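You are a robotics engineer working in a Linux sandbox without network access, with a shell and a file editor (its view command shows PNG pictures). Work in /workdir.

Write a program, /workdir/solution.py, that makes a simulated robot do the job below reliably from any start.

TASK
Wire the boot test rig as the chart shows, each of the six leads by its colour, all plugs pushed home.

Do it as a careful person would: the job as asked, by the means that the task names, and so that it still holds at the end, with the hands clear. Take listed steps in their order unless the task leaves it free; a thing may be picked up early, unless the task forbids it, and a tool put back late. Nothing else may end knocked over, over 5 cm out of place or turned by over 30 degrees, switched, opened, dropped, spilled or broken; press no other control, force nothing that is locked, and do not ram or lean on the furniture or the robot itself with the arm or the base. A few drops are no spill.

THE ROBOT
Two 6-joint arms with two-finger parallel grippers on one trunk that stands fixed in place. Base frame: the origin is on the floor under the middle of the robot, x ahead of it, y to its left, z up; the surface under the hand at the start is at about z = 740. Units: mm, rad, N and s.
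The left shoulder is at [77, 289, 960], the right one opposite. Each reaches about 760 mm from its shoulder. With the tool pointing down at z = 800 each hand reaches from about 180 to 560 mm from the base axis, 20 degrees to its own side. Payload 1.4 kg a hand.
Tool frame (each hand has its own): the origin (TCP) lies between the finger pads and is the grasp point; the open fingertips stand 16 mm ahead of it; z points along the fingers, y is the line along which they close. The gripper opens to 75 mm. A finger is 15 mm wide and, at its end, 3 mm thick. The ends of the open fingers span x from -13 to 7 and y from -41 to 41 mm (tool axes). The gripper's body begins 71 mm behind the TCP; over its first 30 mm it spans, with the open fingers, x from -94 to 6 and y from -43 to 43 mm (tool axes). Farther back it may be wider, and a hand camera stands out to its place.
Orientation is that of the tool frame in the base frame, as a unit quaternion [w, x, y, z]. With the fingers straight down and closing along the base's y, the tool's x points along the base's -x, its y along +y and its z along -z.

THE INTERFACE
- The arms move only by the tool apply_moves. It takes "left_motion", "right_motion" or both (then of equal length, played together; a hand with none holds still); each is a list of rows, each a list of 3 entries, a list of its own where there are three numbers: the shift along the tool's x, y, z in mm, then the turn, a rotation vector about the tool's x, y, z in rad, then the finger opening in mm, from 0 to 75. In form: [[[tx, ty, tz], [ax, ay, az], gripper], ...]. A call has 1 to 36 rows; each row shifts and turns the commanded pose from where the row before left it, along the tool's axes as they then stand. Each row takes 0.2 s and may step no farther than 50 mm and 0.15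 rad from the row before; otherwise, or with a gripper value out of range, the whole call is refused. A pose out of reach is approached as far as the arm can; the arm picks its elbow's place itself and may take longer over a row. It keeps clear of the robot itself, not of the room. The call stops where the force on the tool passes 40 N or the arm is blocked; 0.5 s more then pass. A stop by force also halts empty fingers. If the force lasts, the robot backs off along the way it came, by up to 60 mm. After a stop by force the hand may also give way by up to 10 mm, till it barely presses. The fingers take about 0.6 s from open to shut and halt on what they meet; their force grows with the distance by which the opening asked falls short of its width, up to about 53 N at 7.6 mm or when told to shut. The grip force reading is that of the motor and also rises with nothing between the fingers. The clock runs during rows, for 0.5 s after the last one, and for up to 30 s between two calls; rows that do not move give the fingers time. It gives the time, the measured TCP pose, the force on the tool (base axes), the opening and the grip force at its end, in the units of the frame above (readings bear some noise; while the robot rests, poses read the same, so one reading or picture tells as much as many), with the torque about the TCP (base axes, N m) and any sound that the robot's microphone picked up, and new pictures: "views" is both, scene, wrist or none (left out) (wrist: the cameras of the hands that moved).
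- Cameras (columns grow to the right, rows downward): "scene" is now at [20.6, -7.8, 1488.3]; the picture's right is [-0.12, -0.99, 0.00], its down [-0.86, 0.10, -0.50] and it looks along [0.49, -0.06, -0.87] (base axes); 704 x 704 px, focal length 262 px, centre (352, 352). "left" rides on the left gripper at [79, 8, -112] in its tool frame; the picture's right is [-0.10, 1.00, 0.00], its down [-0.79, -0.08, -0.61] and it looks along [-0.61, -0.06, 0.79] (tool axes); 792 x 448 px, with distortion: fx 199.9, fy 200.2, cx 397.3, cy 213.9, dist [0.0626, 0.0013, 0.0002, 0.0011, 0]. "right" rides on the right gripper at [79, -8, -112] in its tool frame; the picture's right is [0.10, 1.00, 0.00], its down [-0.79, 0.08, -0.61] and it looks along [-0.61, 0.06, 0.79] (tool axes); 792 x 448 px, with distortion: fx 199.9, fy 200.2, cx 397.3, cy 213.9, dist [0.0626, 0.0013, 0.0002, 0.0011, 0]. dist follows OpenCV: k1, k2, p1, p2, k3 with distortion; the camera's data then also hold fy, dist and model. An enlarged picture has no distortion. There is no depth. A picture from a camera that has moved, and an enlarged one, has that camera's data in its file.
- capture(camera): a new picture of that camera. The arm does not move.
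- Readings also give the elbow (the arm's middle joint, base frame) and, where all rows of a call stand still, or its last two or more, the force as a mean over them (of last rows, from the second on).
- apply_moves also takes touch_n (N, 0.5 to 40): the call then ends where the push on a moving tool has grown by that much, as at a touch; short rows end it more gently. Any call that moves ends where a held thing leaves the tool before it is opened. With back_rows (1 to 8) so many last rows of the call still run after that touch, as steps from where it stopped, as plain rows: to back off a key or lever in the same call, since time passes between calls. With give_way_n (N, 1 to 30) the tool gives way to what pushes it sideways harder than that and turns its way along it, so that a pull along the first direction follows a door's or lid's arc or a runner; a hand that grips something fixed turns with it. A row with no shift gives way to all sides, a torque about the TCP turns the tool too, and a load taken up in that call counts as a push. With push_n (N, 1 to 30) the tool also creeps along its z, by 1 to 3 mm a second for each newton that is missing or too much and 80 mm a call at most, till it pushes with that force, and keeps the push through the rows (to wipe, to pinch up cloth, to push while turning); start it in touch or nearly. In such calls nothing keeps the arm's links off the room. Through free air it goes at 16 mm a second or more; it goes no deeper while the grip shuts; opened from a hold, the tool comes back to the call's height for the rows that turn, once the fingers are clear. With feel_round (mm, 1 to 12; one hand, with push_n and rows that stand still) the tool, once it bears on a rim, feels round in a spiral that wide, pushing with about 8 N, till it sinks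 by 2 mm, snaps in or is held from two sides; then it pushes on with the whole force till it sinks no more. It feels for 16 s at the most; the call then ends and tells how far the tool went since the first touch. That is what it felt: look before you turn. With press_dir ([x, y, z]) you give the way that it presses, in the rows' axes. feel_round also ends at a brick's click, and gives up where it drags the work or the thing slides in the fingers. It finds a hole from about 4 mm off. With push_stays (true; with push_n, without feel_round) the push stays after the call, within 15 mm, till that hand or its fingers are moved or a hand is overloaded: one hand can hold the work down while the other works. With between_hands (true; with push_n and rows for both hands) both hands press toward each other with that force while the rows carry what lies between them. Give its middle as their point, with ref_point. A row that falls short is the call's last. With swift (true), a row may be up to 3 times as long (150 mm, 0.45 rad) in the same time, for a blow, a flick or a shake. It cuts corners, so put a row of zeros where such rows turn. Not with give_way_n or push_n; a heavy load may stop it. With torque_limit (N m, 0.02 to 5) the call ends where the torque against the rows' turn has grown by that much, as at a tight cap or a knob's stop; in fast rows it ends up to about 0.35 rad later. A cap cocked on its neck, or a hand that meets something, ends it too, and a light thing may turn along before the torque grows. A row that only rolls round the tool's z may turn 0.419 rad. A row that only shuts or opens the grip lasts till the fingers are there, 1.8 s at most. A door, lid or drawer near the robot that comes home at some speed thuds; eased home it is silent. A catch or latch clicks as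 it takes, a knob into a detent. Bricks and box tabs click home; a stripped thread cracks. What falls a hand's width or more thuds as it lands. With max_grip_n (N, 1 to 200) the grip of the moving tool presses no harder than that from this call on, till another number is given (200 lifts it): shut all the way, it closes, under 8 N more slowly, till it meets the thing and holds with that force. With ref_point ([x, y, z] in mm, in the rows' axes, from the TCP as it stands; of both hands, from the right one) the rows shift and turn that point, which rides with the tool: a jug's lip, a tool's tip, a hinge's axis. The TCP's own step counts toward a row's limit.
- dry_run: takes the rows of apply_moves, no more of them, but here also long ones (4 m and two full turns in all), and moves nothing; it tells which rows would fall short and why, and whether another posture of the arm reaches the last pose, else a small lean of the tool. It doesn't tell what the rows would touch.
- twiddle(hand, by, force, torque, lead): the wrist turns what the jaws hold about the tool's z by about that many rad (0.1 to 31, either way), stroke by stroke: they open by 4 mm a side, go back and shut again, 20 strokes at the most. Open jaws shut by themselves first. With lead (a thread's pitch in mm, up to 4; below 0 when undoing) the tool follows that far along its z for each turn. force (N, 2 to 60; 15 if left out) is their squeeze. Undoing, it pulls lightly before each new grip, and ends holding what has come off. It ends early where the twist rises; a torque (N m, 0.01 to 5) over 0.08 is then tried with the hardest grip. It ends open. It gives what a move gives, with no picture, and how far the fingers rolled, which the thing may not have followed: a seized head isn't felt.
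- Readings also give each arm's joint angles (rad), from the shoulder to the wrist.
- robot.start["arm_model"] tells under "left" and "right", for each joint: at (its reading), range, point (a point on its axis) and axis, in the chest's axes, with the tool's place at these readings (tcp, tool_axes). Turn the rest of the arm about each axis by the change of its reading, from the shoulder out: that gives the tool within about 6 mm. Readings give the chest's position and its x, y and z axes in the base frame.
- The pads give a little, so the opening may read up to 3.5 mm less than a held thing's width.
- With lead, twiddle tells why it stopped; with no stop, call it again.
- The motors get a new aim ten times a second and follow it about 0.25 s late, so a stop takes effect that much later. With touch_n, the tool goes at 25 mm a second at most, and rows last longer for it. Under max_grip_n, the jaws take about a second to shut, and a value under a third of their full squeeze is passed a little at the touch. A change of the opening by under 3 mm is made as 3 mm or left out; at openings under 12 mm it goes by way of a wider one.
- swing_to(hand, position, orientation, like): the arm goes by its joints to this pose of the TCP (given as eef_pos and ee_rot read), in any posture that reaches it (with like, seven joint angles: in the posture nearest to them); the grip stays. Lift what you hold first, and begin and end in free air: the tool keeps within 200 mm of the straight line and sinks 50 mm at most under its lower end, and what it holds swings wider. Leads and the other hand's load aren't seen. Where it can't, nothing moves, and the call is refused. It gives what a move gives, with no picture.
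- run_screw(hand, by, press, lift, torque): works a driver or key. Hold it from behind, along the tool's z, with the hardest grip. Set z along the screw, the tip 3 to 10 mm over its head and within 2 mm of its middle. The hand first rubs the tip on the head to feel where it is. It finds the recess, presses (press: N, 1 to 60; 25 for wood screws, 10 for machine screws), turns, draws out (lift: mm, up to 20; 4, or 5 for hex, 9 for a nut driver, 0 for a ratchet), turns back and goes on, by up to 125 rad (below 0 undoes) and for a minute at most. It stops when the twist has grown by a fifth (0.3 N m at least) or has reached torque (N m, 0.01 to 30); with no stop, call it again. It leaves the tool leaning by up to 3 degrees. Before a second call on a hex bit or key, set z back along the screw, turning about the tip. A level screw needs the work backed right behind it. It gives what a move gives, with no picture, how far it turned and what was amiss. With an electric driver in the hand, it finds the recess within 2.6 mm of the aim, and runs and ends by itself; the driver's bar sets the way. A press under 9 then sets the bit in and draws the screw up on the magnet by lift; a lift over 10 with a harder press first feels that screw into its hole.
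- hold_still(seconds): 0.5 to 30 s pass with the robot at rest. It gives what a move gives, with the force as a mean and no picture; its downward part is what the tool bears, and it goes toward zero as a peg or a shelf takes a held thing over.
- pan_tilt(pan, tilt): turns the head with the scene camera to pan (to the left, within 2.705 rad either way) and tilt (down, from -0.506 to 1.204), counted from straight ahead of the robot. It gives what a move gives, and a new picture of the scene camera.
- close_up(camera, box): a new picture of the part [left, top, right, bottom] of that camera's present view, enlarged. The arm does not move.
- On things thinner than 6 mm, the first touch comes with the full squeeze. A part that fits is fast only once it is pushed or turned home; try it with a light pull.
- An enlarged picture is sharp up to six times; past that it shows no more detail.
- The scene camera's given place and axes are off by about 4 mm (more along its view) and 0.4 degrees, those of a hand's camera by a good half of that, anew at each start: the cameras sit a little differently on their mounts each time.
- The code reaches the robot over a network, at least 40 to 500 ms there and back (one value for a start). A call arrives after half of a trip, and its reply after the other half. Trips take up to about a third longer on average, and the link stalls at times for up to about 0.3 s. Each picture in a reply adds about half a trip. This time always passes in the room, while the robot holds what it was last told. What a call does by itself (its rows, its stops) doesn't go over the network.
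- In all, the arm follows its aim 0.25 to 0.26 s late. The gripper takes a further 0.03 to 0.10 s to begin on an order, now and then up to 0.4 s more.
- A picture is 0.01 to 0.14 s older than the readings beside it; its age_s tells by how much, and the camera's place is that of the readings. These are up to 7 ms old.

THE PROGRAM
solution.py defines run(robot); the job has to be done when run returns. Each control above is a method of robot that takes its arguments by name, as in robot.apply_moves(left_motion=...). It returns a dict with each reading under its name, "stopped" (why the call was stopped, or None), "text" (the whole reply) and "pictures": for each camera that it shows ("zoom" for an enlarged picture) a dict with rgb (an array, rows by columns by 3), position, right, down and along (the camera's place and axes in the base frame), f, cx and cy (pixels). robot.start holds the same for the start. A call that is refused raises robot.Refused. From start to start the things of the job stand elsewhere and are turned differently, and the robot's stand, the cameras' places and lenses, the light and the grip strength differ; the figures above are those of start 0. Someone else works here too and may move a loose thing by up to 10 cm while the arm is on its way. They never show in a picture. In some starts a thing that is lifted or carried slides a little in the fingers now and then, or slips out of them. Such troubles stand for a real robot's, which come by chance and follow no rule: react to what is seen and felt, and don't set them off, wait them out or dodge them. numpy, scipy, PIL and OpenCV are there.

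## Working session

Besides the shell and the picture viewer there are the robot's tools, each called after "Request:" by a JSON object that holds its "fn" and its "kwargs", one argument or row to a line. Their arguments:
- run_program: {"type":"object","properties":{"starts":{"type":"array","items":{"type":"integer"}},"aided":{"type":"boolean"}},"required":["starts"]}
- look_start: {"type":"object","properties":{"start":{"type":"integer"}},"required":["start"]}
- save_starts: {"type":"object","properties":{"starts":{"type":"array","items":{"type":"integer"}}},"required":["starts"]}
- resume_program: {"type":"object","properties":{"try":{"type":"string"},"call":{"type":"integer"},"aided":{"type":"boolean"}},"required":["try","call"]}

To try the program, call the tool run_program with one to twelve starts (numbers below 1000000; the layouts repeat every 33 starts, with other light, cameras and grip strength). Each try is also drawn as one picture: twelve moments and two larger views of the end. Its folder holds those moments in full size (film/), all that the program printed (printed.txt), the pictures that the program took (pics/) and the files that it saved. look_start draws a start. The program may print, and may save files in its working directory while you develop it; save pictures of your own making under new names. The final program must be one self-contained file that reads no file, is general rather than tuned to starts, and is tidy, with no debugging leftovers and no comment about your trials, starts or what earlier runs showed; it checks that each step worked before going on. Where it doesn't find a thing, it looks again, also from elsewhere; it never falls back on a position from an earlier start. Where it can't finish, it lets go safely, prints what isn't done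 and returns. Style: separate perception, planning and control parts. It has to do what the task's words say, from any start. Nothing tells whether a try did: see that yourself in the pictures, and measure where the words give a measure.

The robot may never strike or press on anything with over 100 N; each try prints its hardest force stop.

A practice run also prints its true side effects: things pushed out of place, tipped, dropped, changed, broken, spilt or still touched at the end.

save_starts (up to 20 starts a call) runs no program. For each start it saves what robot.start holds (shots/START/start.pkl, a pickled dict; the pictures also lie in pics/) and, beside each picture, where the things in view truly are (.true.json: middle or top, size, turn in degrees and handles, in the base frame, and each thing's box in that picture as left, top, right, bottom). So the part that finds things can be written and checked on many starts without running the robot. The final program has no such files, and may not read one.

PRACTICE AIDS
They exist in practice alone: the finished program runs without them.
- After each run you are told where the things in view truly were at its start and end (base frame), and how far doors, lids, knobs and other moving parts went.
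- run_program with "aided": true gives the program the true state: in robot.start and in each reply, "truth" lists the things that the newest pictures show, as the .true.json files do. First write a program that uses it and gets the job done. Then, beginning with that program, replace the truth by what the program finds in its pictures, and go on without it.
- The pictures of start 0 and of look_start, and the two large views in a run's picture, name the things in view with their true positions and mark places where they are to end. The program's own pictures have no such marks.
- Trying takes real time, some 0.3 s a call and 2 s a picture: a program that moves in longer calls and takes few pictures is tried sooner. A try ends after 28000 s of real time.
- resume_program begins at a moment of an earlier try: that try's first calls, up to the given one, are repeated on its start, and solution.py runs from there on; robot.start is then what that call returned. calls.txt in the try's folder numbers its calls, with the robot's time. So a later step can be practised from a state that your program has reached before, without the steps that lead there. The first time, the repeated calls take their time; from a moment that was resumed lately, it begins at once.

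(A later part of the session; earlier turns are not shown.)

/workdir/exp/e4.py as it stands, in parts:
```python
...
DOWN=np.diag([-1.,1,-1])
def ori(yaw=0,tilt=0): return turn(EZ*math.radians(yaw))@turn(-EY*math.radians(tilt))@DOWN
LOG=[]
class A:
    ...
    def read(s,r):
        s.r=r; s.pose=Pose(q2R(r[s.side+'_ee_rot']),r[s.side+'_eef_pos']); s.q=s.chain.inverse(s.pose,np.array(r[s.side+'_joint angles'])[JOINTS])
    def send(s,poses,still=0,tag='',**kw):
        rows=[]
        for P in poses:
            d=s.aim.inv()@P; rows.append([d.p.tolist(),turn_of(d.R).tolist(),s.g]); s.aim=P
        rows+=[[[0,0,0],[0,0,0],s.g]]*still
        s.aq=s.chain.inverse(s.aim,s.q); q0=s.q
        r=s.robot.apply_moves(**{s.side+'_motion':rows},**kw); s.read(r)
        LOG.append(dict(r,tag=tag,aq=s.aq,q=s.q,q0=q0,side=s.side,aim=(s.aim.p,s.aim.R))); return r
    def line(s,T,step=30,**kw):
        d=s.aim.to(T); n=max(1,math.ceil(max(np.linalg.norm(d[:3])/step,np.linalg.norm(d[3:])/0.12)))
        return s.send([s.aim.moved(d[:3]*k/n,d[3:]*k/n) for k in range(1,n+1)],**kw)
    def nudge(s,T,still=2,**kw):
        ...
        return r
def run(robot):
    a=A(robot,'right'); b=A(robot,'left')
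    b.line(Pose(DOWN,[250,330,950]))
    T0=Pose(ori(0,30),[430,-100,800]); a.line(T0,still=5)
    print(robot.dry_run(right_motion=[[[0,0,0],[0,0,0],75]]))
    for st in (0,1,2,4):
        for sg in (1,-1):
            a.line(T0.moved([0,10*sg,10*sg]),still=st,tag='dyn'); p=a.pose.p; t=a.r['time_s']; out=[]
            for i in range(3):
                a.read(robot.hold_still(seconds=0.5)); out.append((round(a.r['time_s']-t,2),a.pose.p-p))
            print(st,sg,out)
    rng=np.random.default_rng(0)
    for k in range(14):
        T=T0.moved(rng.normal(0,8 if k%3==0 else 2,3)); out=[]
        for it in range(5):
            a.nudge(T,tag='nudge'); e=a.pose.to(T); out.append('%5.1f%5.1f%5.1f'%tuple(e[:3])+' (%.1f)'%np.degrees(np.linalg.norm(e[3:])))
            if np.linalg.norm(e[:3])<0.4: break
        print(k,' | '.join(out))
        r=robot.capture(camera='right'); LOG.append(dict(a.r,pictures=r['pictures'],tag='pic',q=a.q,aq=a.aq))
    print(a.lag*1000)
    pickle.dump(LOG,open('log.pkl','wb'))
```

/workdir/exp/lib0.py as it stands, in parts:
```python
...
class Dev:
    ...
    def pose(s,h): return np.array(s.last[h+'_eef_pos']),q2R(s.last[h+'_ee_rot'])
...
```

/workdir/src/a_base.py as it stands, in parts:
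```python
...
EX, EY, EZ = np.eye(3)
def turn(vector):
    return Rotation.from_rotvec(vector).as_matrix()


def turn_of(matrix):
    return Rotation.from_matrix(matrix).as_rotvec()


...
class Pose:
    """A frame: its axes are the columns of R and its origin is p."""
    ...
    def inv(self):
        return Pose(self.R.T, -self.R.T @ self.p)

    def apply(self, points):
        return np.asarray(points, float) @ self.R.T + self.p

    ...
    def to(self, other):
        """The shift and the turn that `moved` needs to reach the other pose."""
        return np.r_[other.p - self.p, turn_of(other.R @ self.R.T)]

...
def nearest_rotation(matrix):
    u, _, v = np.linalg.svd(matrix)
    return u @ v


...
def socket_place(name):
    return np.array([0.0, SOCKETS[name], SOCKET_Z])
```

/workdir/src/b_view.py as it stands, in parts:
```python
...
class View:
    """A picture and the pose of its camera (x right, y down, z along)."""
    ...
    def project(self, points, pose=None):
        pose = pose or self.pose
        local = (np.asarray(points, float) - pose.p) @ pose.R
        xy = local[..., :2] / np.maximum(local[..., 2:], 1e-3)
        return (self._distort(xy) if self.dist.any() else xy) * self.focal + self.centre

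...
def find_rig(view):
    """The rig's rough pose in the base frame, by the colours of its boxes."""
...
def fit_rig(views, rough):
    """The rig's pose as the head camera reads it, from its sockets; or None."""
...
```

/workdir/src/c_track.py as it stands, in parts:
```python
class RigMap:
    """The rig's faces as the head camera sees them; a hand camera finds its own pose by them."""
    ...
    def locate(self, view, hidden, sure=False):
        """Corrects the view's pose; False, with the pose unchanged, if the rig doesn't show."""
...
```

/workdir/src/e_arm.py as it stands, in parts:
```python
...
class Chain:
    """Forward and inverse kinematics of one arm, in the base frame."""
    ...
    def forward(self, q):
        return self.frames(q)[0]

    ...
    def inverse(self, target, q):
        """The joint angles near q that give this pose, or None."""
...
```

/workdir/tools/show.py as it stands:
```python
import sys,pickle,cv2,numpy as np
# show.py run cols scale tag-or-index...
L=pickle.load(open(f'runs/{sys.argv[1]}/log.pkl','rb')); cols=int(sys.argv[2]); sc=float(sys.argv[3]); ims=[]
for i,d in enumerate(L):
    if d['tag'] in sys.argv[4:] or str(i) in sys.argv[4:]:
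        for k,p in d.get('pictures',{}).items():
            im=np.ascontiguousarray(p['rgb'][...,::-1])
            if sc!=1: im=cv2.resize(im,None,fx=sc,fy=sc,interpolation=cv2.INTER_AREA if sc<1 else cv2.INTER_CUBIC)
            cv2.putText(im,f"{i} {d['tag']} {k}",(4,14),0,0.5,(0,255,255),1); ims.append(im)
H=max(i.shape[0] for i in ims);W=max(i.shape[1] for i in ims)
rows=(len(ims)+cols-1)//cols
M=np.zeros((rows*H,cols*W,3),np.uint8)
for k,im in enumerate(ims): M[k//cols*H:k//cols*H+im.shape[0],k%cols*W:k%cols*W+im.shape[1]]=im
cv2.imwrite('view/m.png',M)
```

```bash
cd /workdir; cat > tools/base0.py <<'E'
import pickle,sys,time,json
exec(open('src/a_base.py').read()+open('src/b_view.py').read()+open('src/c_track.py').read()+open('src/e_arm.py').read())
np.set_printoptions(precision=1,suppress=True,linewidth=200)
def q2R(q): return Rotation.from_quat([q[1],q[2],q[3],q[0]]).as_matrix()
def load(p):
    c=json.load(open(p+'.json')); c['rgb']=cv2.imread(p+'.png')[...,::-1].copy(); return c
P='runs/004_start0/pics/'
r=find_rig(View(load(P+'001_scene')))
vs=[View(load(P+n)) for n in('003_zoom','004_zoom')]
F=fit_rig(vs,r); M=RigMap(vs)
F0=Pose(turn(EZ*F.yaw),[*F.p[:2],740])
st=pickle.load(open('shots/0/start.pkl','rb'))
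CH={h:Chain(st['arm_model'][h],Pose(nearest_rotation(np.array(st['chest axes']).T),st['chest position'])) for h in('left','right')}
E
cat > tools/t6.py <<'E'
exec(open('tools/base0.py').read())
L=pickle.load(open('runs/008_start0/log.pkl','rb')); h='right'
f=lambda a:' '.join('%6.1f'%x for x in a)
n=0
for d in L:
    if d['tag']=='nudge':
        n+=1
        if n<=22: print('want',f((d['goal']-d['q0'])*1000),'| got',f((d['q']-d['q0'])*1000),'| lag',f((d['aq']-d['q'])*1000))
    if d['tag']=='pic':
        v=View(d['pictures'][h],F0.inv()); ok=M.locate(v,np.zeros(v.rgb.shape[:2],bool))
        T=Pose(q2R(d[h+'_ee_rot']),d[h+'_eef_pos']); mount=T.inv()@v.reading
        Tt=F0@v.pose@mount.inv(); qt=CH[h].inverse(Tt,d['q'])
        print('   PIC dq',f((qt-d['q'])*1000),'tcp',Tt.p-T.p,'rot',np.degrees(T.to(Tt)[3:]),'lag',f((d['aq']-d['q'])*1000))
E
python3 tools/t6.py
```

```text
want   16.9   -1.0  -43.7   60.3    1.0    8.5 | got   20.1   -3.0  -52.0   66.9    4.2    8.3 | lag    3.8  -25.0   -9.7    7.4    7.8   13.1
want   -3.2    2.0    8.3   -6.6   -3.2    0.1 | got   -5.5   10.4   15.2   -7.5   -7.4    0.9 | lag   -4.7   18.6   11.1  -13.1   -6.8    5.7
want    2.3   -8.4   -6.9    0.9    4.2   -0.7 | got    5.5   -5.7  -10.5    7.4    6.9    0.6 | lag    1.5  -28.3   -8.6    2.9    6.1    5.1
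want   -3.2   -2.7    3.6   -6.5   -2.7   -1.3 | got   -4.1   -4.9    4.4   -5.4   -2.5   -0.2 | lag   -4.5  -25.3   12.4  -14.5   -8.2    5.3
want    0.9    2.2   -0.8   -1.1   -0.2   -1.1 | got    1.4    3.5   -1.2   -2.2    0.2   -0.7 | lag    2.0   19.8   -9.3  -13.1   -4.3    6.0
   PIC dq  -21.1   33.9  -30.8   52.3  -32.2  -38.0 tcp [-3.3 -7.7 -9.3] rot [-1.2  3.6  1.5] lag    2.0   19.8   -9.3  -13.1   -4.3    6.0
want    0.5    7.0    8.8  -15.3    0.1    0.6 | got    1.4    7.9    9.1  -13.7   -2.1   -1.8 | lag    1.3   19.3   12.3  -15.1   -2.0    7.8
want   -0.8   -0.9   -0.3   -1.7    2.2    2.4 | got   -3.6   -3.6   -0.5  -10.2    3.8    3.8 | lag   -2.0  -23.3    6.7   -6.0    5.3   11.7
want    2.8    2.7    0.2    8.5   -1.6   -1.4 | got    5.0    7.1    2.4   -3.3   -0.9    4.1 | lag   -0.7   15.2    3.7   16.7   -8.9    2.0
want   -2.2   -4.4   -2.3   11.8   -0.7   -5.5 | got   -5.0   -1.7   -2.3    8.6   -5.3  -11.4 | lag   -0.1  -26.8   -9.3   16.4   -4.1   -7.1
want    2.8   -2.7    0.1    3.2    4.6    5.9 | got    3.6   -0.8    0.7    4.2    3.3    7.5 | lag   -0.8  -27.9   -5.3   14.5    7.1   10.5
   PIC dq  -21.6   37.0  -30.6   50.6  -34.7  -38.4 tcp [ -3.6  -7.6 -10.5] rot [-1.2  3.7  1.5] lag   -0.8  -27.9   -5.3   14.5    7.1   10.5
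want    2.5   14.0  -16.6   -0.1    2.8    1.5 | got   -0.3   12.0   -8.1    0.7   -0.9   -1.5 | lag    2.3   18.5  -17.8    6.6   10.4    7.0
want    2.8    2.0   -8.4   -0.8    3.7    3.0 | got    1.6    2.8   -5.5   -5.0    3.3    1.8 | lag    3.2   17.1  -18.2   -4.4    9.7   12.2
want    1.2   -0.8   -2.9    4.2    0.4    1.2 | got    0.1   -2.8   -3.1    8.0   -0.4    2.5 | lag    4.0  -26.6  -17.1   11.0    5.2    3.4
want    1.2    2.1    0.2   -3.7    0.8   -1.3 | got    0.4    3.9    0.3   -2.1    3.6   -0.1 | lag    4.8   15.5   -8.8   -7.2    6.8    3.5
want    0.8   -1.8   -0.0   -1.6   -2.8   -1.1 | got   -0.2   -3.1   -1.6    2.4   -4.0   -1.7 | lag    6.2  -26.0   -7.0  -10.8   -4.2    5.2
   PIC dq  -23.4   36.3  -29.0   50.1  -32.4  -37.4 tcp [ -3.4  -8.9 -10.7] rot [-1.2  3.7  1.3] lag    6.2  -26.0   -7.0  -10.8   -4.2    5.2
want    3.2  -46.1   71.0  -25.6    2.2    2.6 | got    3.8  -48.8   74.8  -24.9    2.1    5.5 | lag    5.4  -23.7    8.5  -10.3    7.7    8.9
want   -0.6    2.7   -3.8   -0.7    0.1   -2.9 | got   -3.1    2.0   -7.2   -5.7   -2.1   -2.1 | lag    1.7   16.8  -13.8   -5.1    6.0   -9.7
want    2.6    0.7    3.3    5.0    2.2   -0.8 | got    3.5   -0.1    7.4    5.4    1.4    2.9 | lag    4.6   17.3    5.6   11.7    8.5   -7.6
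want   -0.9    0.7   -4.0   -0.4    0.8   -3.7 | got   -1.9    0.3   -4.4   -0.8   -0.7   -2.4 | lag    1.9   17.7  -14.5    6.8    9.8  -10.7
want    1.0    0.5    0.3    0.4    1.5   -1.3 | got    1.4    0.3   -0.5    0.3    0.2   -0.7 | lag    4.5   18.2   -6.8    5.6   10.4   -4.5
   PIC dq  -24.6   33.5  -28.9   49.0  -33.3  -37.8 tcp [-2.6 -8.5 -9.3] rot [-1.1  3.5  1.3] lag    4.5   18.2   -6.8    5.6   10.4   -4.5
want    2.2   28.2  -31.0    4.6    2.5    1.8 | got   -0.6   26.7  -26.0   -0.8   -0.3   -0.6 | lag    7.4   20.0  -19.6   17.3   13.4   -3.9
want    2.8    1.5   -5.0    5.4    2.8    2.4 | got    3.7    1.5   -9.5   13.8    6.3    5.1 | lag    5.9   19.5  -13.5    7.2    9.6    7.1
   PIC dq  -22.6   36.7  -29.3   50.1  -32.9  -36.8 tcp [ -3.5  -8.3 -10.7] rot [-1.2  3.7  1.3] lag   -0.4  -23.0   10.3  -11.3   -5.3   -6.3
   PIC dq  -18.1   34.4  -31.9   53.3  -31.9  -38.1 tcp [-3.8 -6.6 -9.3] rot [-1.3  3.6  1.6] lag   -5.6   15.6  -16.6   10.7   -7.7    5.8
   PIC dq  -20.4   34.4  -33.0   54.7  -33.1  -36.9 tcp [-3.3 -7.4 -9.3] rot [-1.2  3.7  1.5] lag   -1.0   18.2  -10.9   -9.6   -3.6   -5.8
   PIC dq  -18.5   34.0  -32.4   54.6  -32.6  -38.6 tcp [-3.8 -6.7 -9.2] rot [-1.2  3.6  1.7] lag   -2.5    9.3    8.3   -9.6   -8.5    7.8
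   PIC dq  -20.1   34.0  -30.9   52.4  -31.6  -36.4 tcp [-3.5 -7.4 -9.4] rot [-1.2  3.6  1.4] lag    1.5   16.2   -6.6   -5.2   -0.8   -4.3
   PIC dq  -24.7   33.1  -28.5   49.7  -33.6  -39.3 tcp [-2.9 -8.7 -9.3] rot [-1.2  3.6  1.4] lag    8.2   21.7  -20.8   16.2    5.5    4.8
   PIC dq  -23.6   35.0  -29.4   50.1  -34.0  -38.8 tcp [ -3.1  -8.5 -10. ] rot [-1.2  3.6  1.4] lag    0.3  -13.4   11.9   -7.2    3.2    3.1
   PIC dq  -19.8   33.1  -29.8   50.7  -33.4  -37.2 tcp [-3.6 -7.  -9.2] rot [-1.1  3.6  1.5] lag    0.3   16.0    9.5   -7.4    5.5   -6.4
   PIC dq  -24.1   33.3  -29.6   51.3  -33.2  -38.6 tcp [-2.8 -8.6 -9.2] rot [-1.2  3.6  1.4] lag    5.9   16.1  -10.8    6.5   -1.8    5.4
   PIC dq  -17.1   35.9  -29.8   51.6  -34.6  -36.5 tcp [ -4.8  -6.  -10.4] rot [-1.1  3.8  1.7] lag   -4.6  -22.3   -6.5  -19.0    5.3   -5.0
```

```bash
cd /workdir; python3 - <<'E'
s=open('exp/e4.py').read()
open('exp/lib1.py','w').write(s[:s.index('def run(robot)')]+'''
W={}
def setup(robot,arms):
    c=robot.capture(camera='scene')['pictures']['scene']; v=View(c); r=find_rig(v); vs=[]
    for y in (-300,-100,100,300):
        u=v.project(r.apply([40,y,30])); w=v.focal[0]*125/880
        z=robot.close_up(camera='scene',box=[int(u[0]-w),int(u[1]-w),int(u[0]+w),int(u[1]+w)])['pictures']['zoom']; vs.append(View(z)); LOG.append(dict(tag='rig',pictures={'zoom':z}))
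    F=fit_rig(vs,r); W['M']=RigMap(vs); W['F']=Pose(turn(EZ*F.yaw),[*F.p[:2],740]); print('rig',W['F'].p)
def true(a): return W['F'].inv()@a.chain.forward(a.q+a.off)
def toread(a,T): return a.chain.forward(a.chain.inverse(W['F']@T,a.q+a.off)-a.off)
def look(a,tag='look'):
    p=a.robot.capture(camera=a.side); LOG.append(dict(a.r,pictures=p['pictures'],tag=tag,q=a.q,aq=a.aq,truth=p.get('truth'))); v=View(p['pictures'][a.side]); mount=a.pose.inv()@v.reading
    v.pose=true(a)@mount
    if W['M'].locate(v,np.zeros(v.rgb.shape[:2],bool)):
        a.off=a.chain.inverse(W['F']@v.pose@mount.inv(),a.q)-a.q
    else: print('locate failed')
    LOG[-1]['cam']=(v.pose.R,v.pose.p); LOG[-1]['tool']=(true(a).R,true(a).p)
    print('look',tag,true(a).p,np.degrees(turn_of(true(a).R@ori(0,30).T)),a.off*1000)
    return v
def zoom(a,v,P,w,tag):
    u=v.project(P); h=w*448/792
    z=a.robot.close_up(camera=a.side,box=[int(u[0]-w/2),int(u[1]-h/2),int(u[0]+w/2),int(u[1]+h/2)]); LOG.append(dict(tag=tag,pictures=z['pictures']))
def goto(a,T,n=3,tol=0.8):
    if np.linalg.norm(true(a).p-T.p)>15: a.line(toread(a,T),still=3)
    for i in range(n):
        if np.linalg.norm(true(a).p-T.p)<tol: break
        a.nudge(toread(a,T))
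def show(a,tag=''): print(tag,'true',true(a).p,np.degrees(turn_of(true(a).R@ori(0,30).T)),'F',a.r[a.side+'_wrist_force'],'lag',(a.aq-a.q)*1000,'w',a.r[a.side+'_width'],a.r[a.side+'_finger_force'],a.r['stopped'],[l for l in a.r['text'].split(chr(10)) if ':' not in l or 'sound' in l or 'hear' in l])
''')
E
cat > exp/e5.py <<'E'
def run(robot):
    a=A(robot,'right'); b=A(robot,'left'); a.off=np.zeros(6); b.off=np.zeros(6)
    b.line(Pose(DOWN,[250,380,1000])); a.line(Pose(DOWN,[250,-380,1000]),still=3)
    setup(robot,(a,b))
    P=np.array([-66.,31.5,6]); yaw=-6; R=ori(yaw,30); d=turn(EZ*math.radians(yaw))@EX
    tip=np.array([4,0,16.])
    def at(h,back=4): return Pose(R,np.r_[(P-back*d)[:2],h]-R@tip)
    a.g=36.
    a.line(toread(a,at(60)),still=3); v=look(a)
    goto(a,at(22)); v=look(a,'pre'); zoom(a,v,P,160,'pre')
    for h in (10,6,4,2,0,-2,-4):
        a.nudge(toread(a,at(h))); show(a,h); print((true(a).apply(tip)))
    v=look(a,'down'); zoom(a,v,P,160,'down')
    a.g=0.; a.send([a.aim],still=2); show(a,'shut')
    v=look(a,'shut'); zoom(a,v,P,132,'shut')
    goto(a,at(45),n=0); show(a,'lift')
    S=socket_place('boot IN+'); R=ori(0,30)
    goto(a,Pose(R,S-[55,0,5]-R@tip)); v=look(a,'front'); zoom(a,v,true(a).apply(tip)+[25,0,5],132,'front')
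    b.g=75.; b.line(toread(b,Pose(ori(0,20),[-120,230,120])));b.line(toread(b,Pose(ori(-50,35),[-70,170,50])),still=3); w=look(b,'side'); zoom(b,w,S-[35,0,0],150,'side')
    pickle.dump(LOG,open('log.pkl','wb')); pickle.dump((W['M'].faces,W['F'].R,W['F'].p,[(x.aim.R,x.aim.p,x.off,x.lag,x.g) for x in(a,b)]),open('state.pkl','wb'))
E
cat src/a_base.py src/b_view.py src/c_track.py src/e_arm.py exp/lib1.py exp/e5.py > solution.py
```

```text
(no output)
```

Request:
{"fn": "run_program", "kwargs": {
  "starts": [0]
}}

```text
start 0: the program ran to its end; ended at 66 s after 37 calls; force stops 0; side effects: br yellow lead b is still touched; picture: runs/009_start0/film.png
truly, at the start (base frame, mm): red lead middle [319.0, 253.0, 744.0]; red plug middle [395.0, 315.0, 746.0], turned -68.0 degrees; red plug middle [417.0, 259.0, 746.0], turned -70.0 degrees; black lead middle [295.0, 204.0, 743.0]; black plug middle [394.0, 197.0, 746.0], turned -110.0 degrees; black plug middle [372.0, 142.0, 746.0], turned -112.0 degrees; yellow lead middle [337.0, 38.0, 742.0]; yellow plug middle [433.0, 58.0, 746.0], turned -96.0 degrees; yellow plug middle [427.0, -2.0, 746.0], turned -96.0 degrees; white lead middle [336.0, -83.0, 742.0]; white plug middle [424.0, -46.0, 746.0], turned -86.0 degrees; white plug middle [428.0, -106.0, 746.0], turned -86.0 degrees; blue lead middle [270.0, -268.0, 742.0]; blue plug middle [354.0, -223.0, 744.0], turned -80.0 degrees; blue plug middle [365.0, -282.0, 744.0], turned -80.0 degrees; green lead middle [290.0, -416.0, 742.0]
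truly, at the end (base frame, mm): red lead middle [319.0, 253.0, 744.0]; red plug middle [395.0, 315.0, 746.0], turned -68.0 degrees; red plug middle [417.0, 259.0, 746.0], turned -70.0 degrees; black lead middle [295.0, 204.0, 743.0]; black plug middle [394.0, 197.0, 746.0], turned -110.0 degrees; black plug middle [372.0, 142.0, 746.0], turned -112.0 degrees; yellow lead middle [342.0, 36.0, 750.0]; yellow plug middle [433.0, 58.0, 746.0], turned -96.0 degrees; yellow plug middle [437.0, 9.0, 772.0], turned -90.0 degrees; white lead middle [336.0, -83.0, 742.0]; white plug middle [424.0, -46.0, 746.0], turned -86.0 degrees; white plug middle [428.0, -106.0, 746.0], turned -86.0 degrees; blue lead middle [270.0, -268.0, 742.0]; blue plug middle [354.0, -223.0, 744.0], turned -80.0 degrees; blue plug middle [365.0, -282.0, 744.0], turned -80.0 degrees; green lead middle [290.0, -416.0, 742.0]
rig [490.47 -34.76 740.  ]
look look [-80.72  17.35  69.55] [-2.36  4.07 -4.36] [-24.48  30.46 -24.82  48.36 -30.24 -41.43]
look pre [-73.61  32.02  36.83] [-0.17  0.18 -6.24] [-25.93  34.44 -25.08  45.78 -30.81 -43.56]
10 true [-76.78  32.65  22.68] [-0.37  0.43 -5.94] F [1.2, -0.3, 1.1] lag [  3.48  12.91  12.65 -17.3   -5.28 -16.  ] w 36.0 0.0 None []
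[-72.39  32.09   6.79]
6 true [-73.58  30.97  21.41] [-0.04 -0.19 -5.84] F [-0.1, 1.6, 0.7] lag [-4.08  8.93  4.97 -6.04 -6.18 -8.6 ] w 36.0 0.0 None []
[-69.02  30.49   5.56]
4 true [-75.35  33.75  21.11] [ 0.37  0.05 -6.09] F [-1.7, -1.8, 1.1] lag [  2.74  19.72 -13.87   6.75  -8.61   6.67] w 36.0 0.1 None []
[-70.84  33.37   5.25]
2 true [-74.77  31.02  18.36] [-0.06  0.18 -6.21] F [-2.6, -2.5, 0.4] lag [ -2.77  21.06 -14.68 -13.75  11.21 -12.79] w 36.0 0.1 None []
[-70.31  30.52   2.49]
0 true [-74.5   33.36  16.54] [-0.03 -0.19 -5.95] F [-1.9, -2.2, 0.5] lag [  0.66  20.8  -12.74 -12.57   7.66 -12.95] w 36.0 0.1 None []
[-69.93  32.88   0.7 ]
-2 true [-73.7   31.93  13.94] [-0.07 -0.08 -6.21] F [0.2, -0.5, 0.3] lag [ -2.31  19.47   9.38 -14.48 -12.22  -7.46] w 36.0 0.2 None []
[-69.17  31.42  -1.91]
-4 true [-75.09  33.19  12.25] [-0.13  0.06 -5.99] F [-0.3, -0.5, 2.5] lag [ -1.1   18.8   13.89 -20.71 -14.38  -6.5 ] w 36.0 0.0 None []
[-70.6   32.68  -3.61]
look down [-73.92  33.65  14.56] [-0.06  0.03 -5.99] [-27.16  31.7  -30.95  52.71 -31.49 -44.52]
shut true [-73.41  34.25  14.52] [ 0.19  0.02 -6.05] F [0.5, -1.2, 2.3] lag [ -0.22  18.35  14.25 -17.75 -11.7   -7.64] w 13.0 52.8 None []
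look shut [-73.61  34.61  14.72] [ 0.2   0.2  -6.04] [-27.16  32.59 -34.67  57.82 -33.75 -43.78]
lift true [-76.99  28.71  50.44] [-0.6   0.81 -6.03] F [0.2, 0.1, -1.7] lag [  3.29 -17.56 -11.97  12.8    3.97   1.57] w 13.0 53.1 None []
look front [-63.4   46.46  40.43] [-0.25  0.47  0.17] [-20.42  36.42 -33.83  56.97 -35.5  -42.4 ]
look side [-73.33 175.28  41.44] [  0.95   0.06 -50.54] [ 19.16  57.96 -73.37  83.94  44.69 -29.11]
```

```bash
cd /workdir; head -c 1800 runs/009_start0/printed.txt;  python3 tools/show.py 009_start0 2 1 pre shut front side
```

```text
rig [490.47 -34.76 740.  ]
look look [-80.72  17.35  69.55] [-2.36  4.07 -4.36] [-24.48  30.46 -24.82  48.36 -30.24 -41.43]
look pre [-73.61  32.02  36.83] [-0.17  0.18 -6.24] [-25.93  34.44 -25.08  45.78 -30.81 -43.56]
10 true [-76.78  32.65  22.68] [-0.37  0.43 -5.94] F [1.2, -0.3, 1.1] lag [  3.48  12.91  12.65 -17.3   -5.28 -16.  ] w 36.0 0.0 None []
[-72.39  32.09   6.79]
6 true [-73.58  30.97  21.41] [-0.04 -0.19 -5.84] F [-0.1, 1.6, 0.7] lag [-4.08  8.93  4.97 -6.04 -6.18 -8.6 ] w 36.0 0.0 None []
[-69.02  30.49   5.56]
4 true [-75.35  33.75  21.11] [ 0.37  0.05 -6.09] F [-1.7, -1.8, 1.1] lag [  2.74  19.72 -13.87   6.75  -8.61   6.67] w 36.0 0.1 None []
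[-70.84  33.37   5.25]
2 true [-74.77  31.02  18.36] [-0.06  0.18 -6.21] F [-2.6, -2.5, 0.4] lag [ -2.77  21.06 -14.68 -13.75  11.21 -12.79] w 36.0 0.1 None []
[-70.31  30.52   2.49]
0 true [-74.5   33.36  16.54] [-0.03 -0.19 -5.95] F [-1.9, -2.2, 0.5] lag [  0.66  20.8  -12.74 -12.57   7.66 -12.95] w 36.0 0.1 None []
[-69.93  32.88   0.7 ]
-2 true [-73.7   31.93  13.94] [-0.07 -0.08 -6.21] F [0.2, -0.5, 0.3] lag [ -2.31  19.47   9.38 -14.48 -12.22  -7.46] w 36.0 0.2 None []
[-69.17  31.42  -1.91]
-4 true [-75.09  33.19  12.25] [-0.13  0.06 -5.99] F [-0.3, -0.5, 2.5] lag [ -1.1   18.8   13.89 -20.71 -14.38  -6.5 ] w 36.0 0.0 None []
[-70.6   32.68  -3.61]
look down [-73.92  33.65  14.56] [-0.06  0.03 -5.99] [-27.16  31.7  -30.95  52.71 -31.49 -44.52]
shut true [-73.41  34.25  14.52] [ 0.19  0.02 -6.05] F [0.5, -1.2, 2.3] lag [ -0.22  18.35  14.25 -17.75 -11.7   -7.64] w 13.0 52.8 None []
look shut [-73.61  34.61  14.72] [ 0.2   0.2  -6.04] [-27.16  32.59 -34.67  57.82 -33.75 -43.78]
lift true [-76.99  28.71  50.44] [-0.6   0.81 -6.03] F [0.2, 0.1, -1.7] lag [  3.29 -17.56 -11.97  12.8    3.97   1.57] w 13.0 53.1 
```

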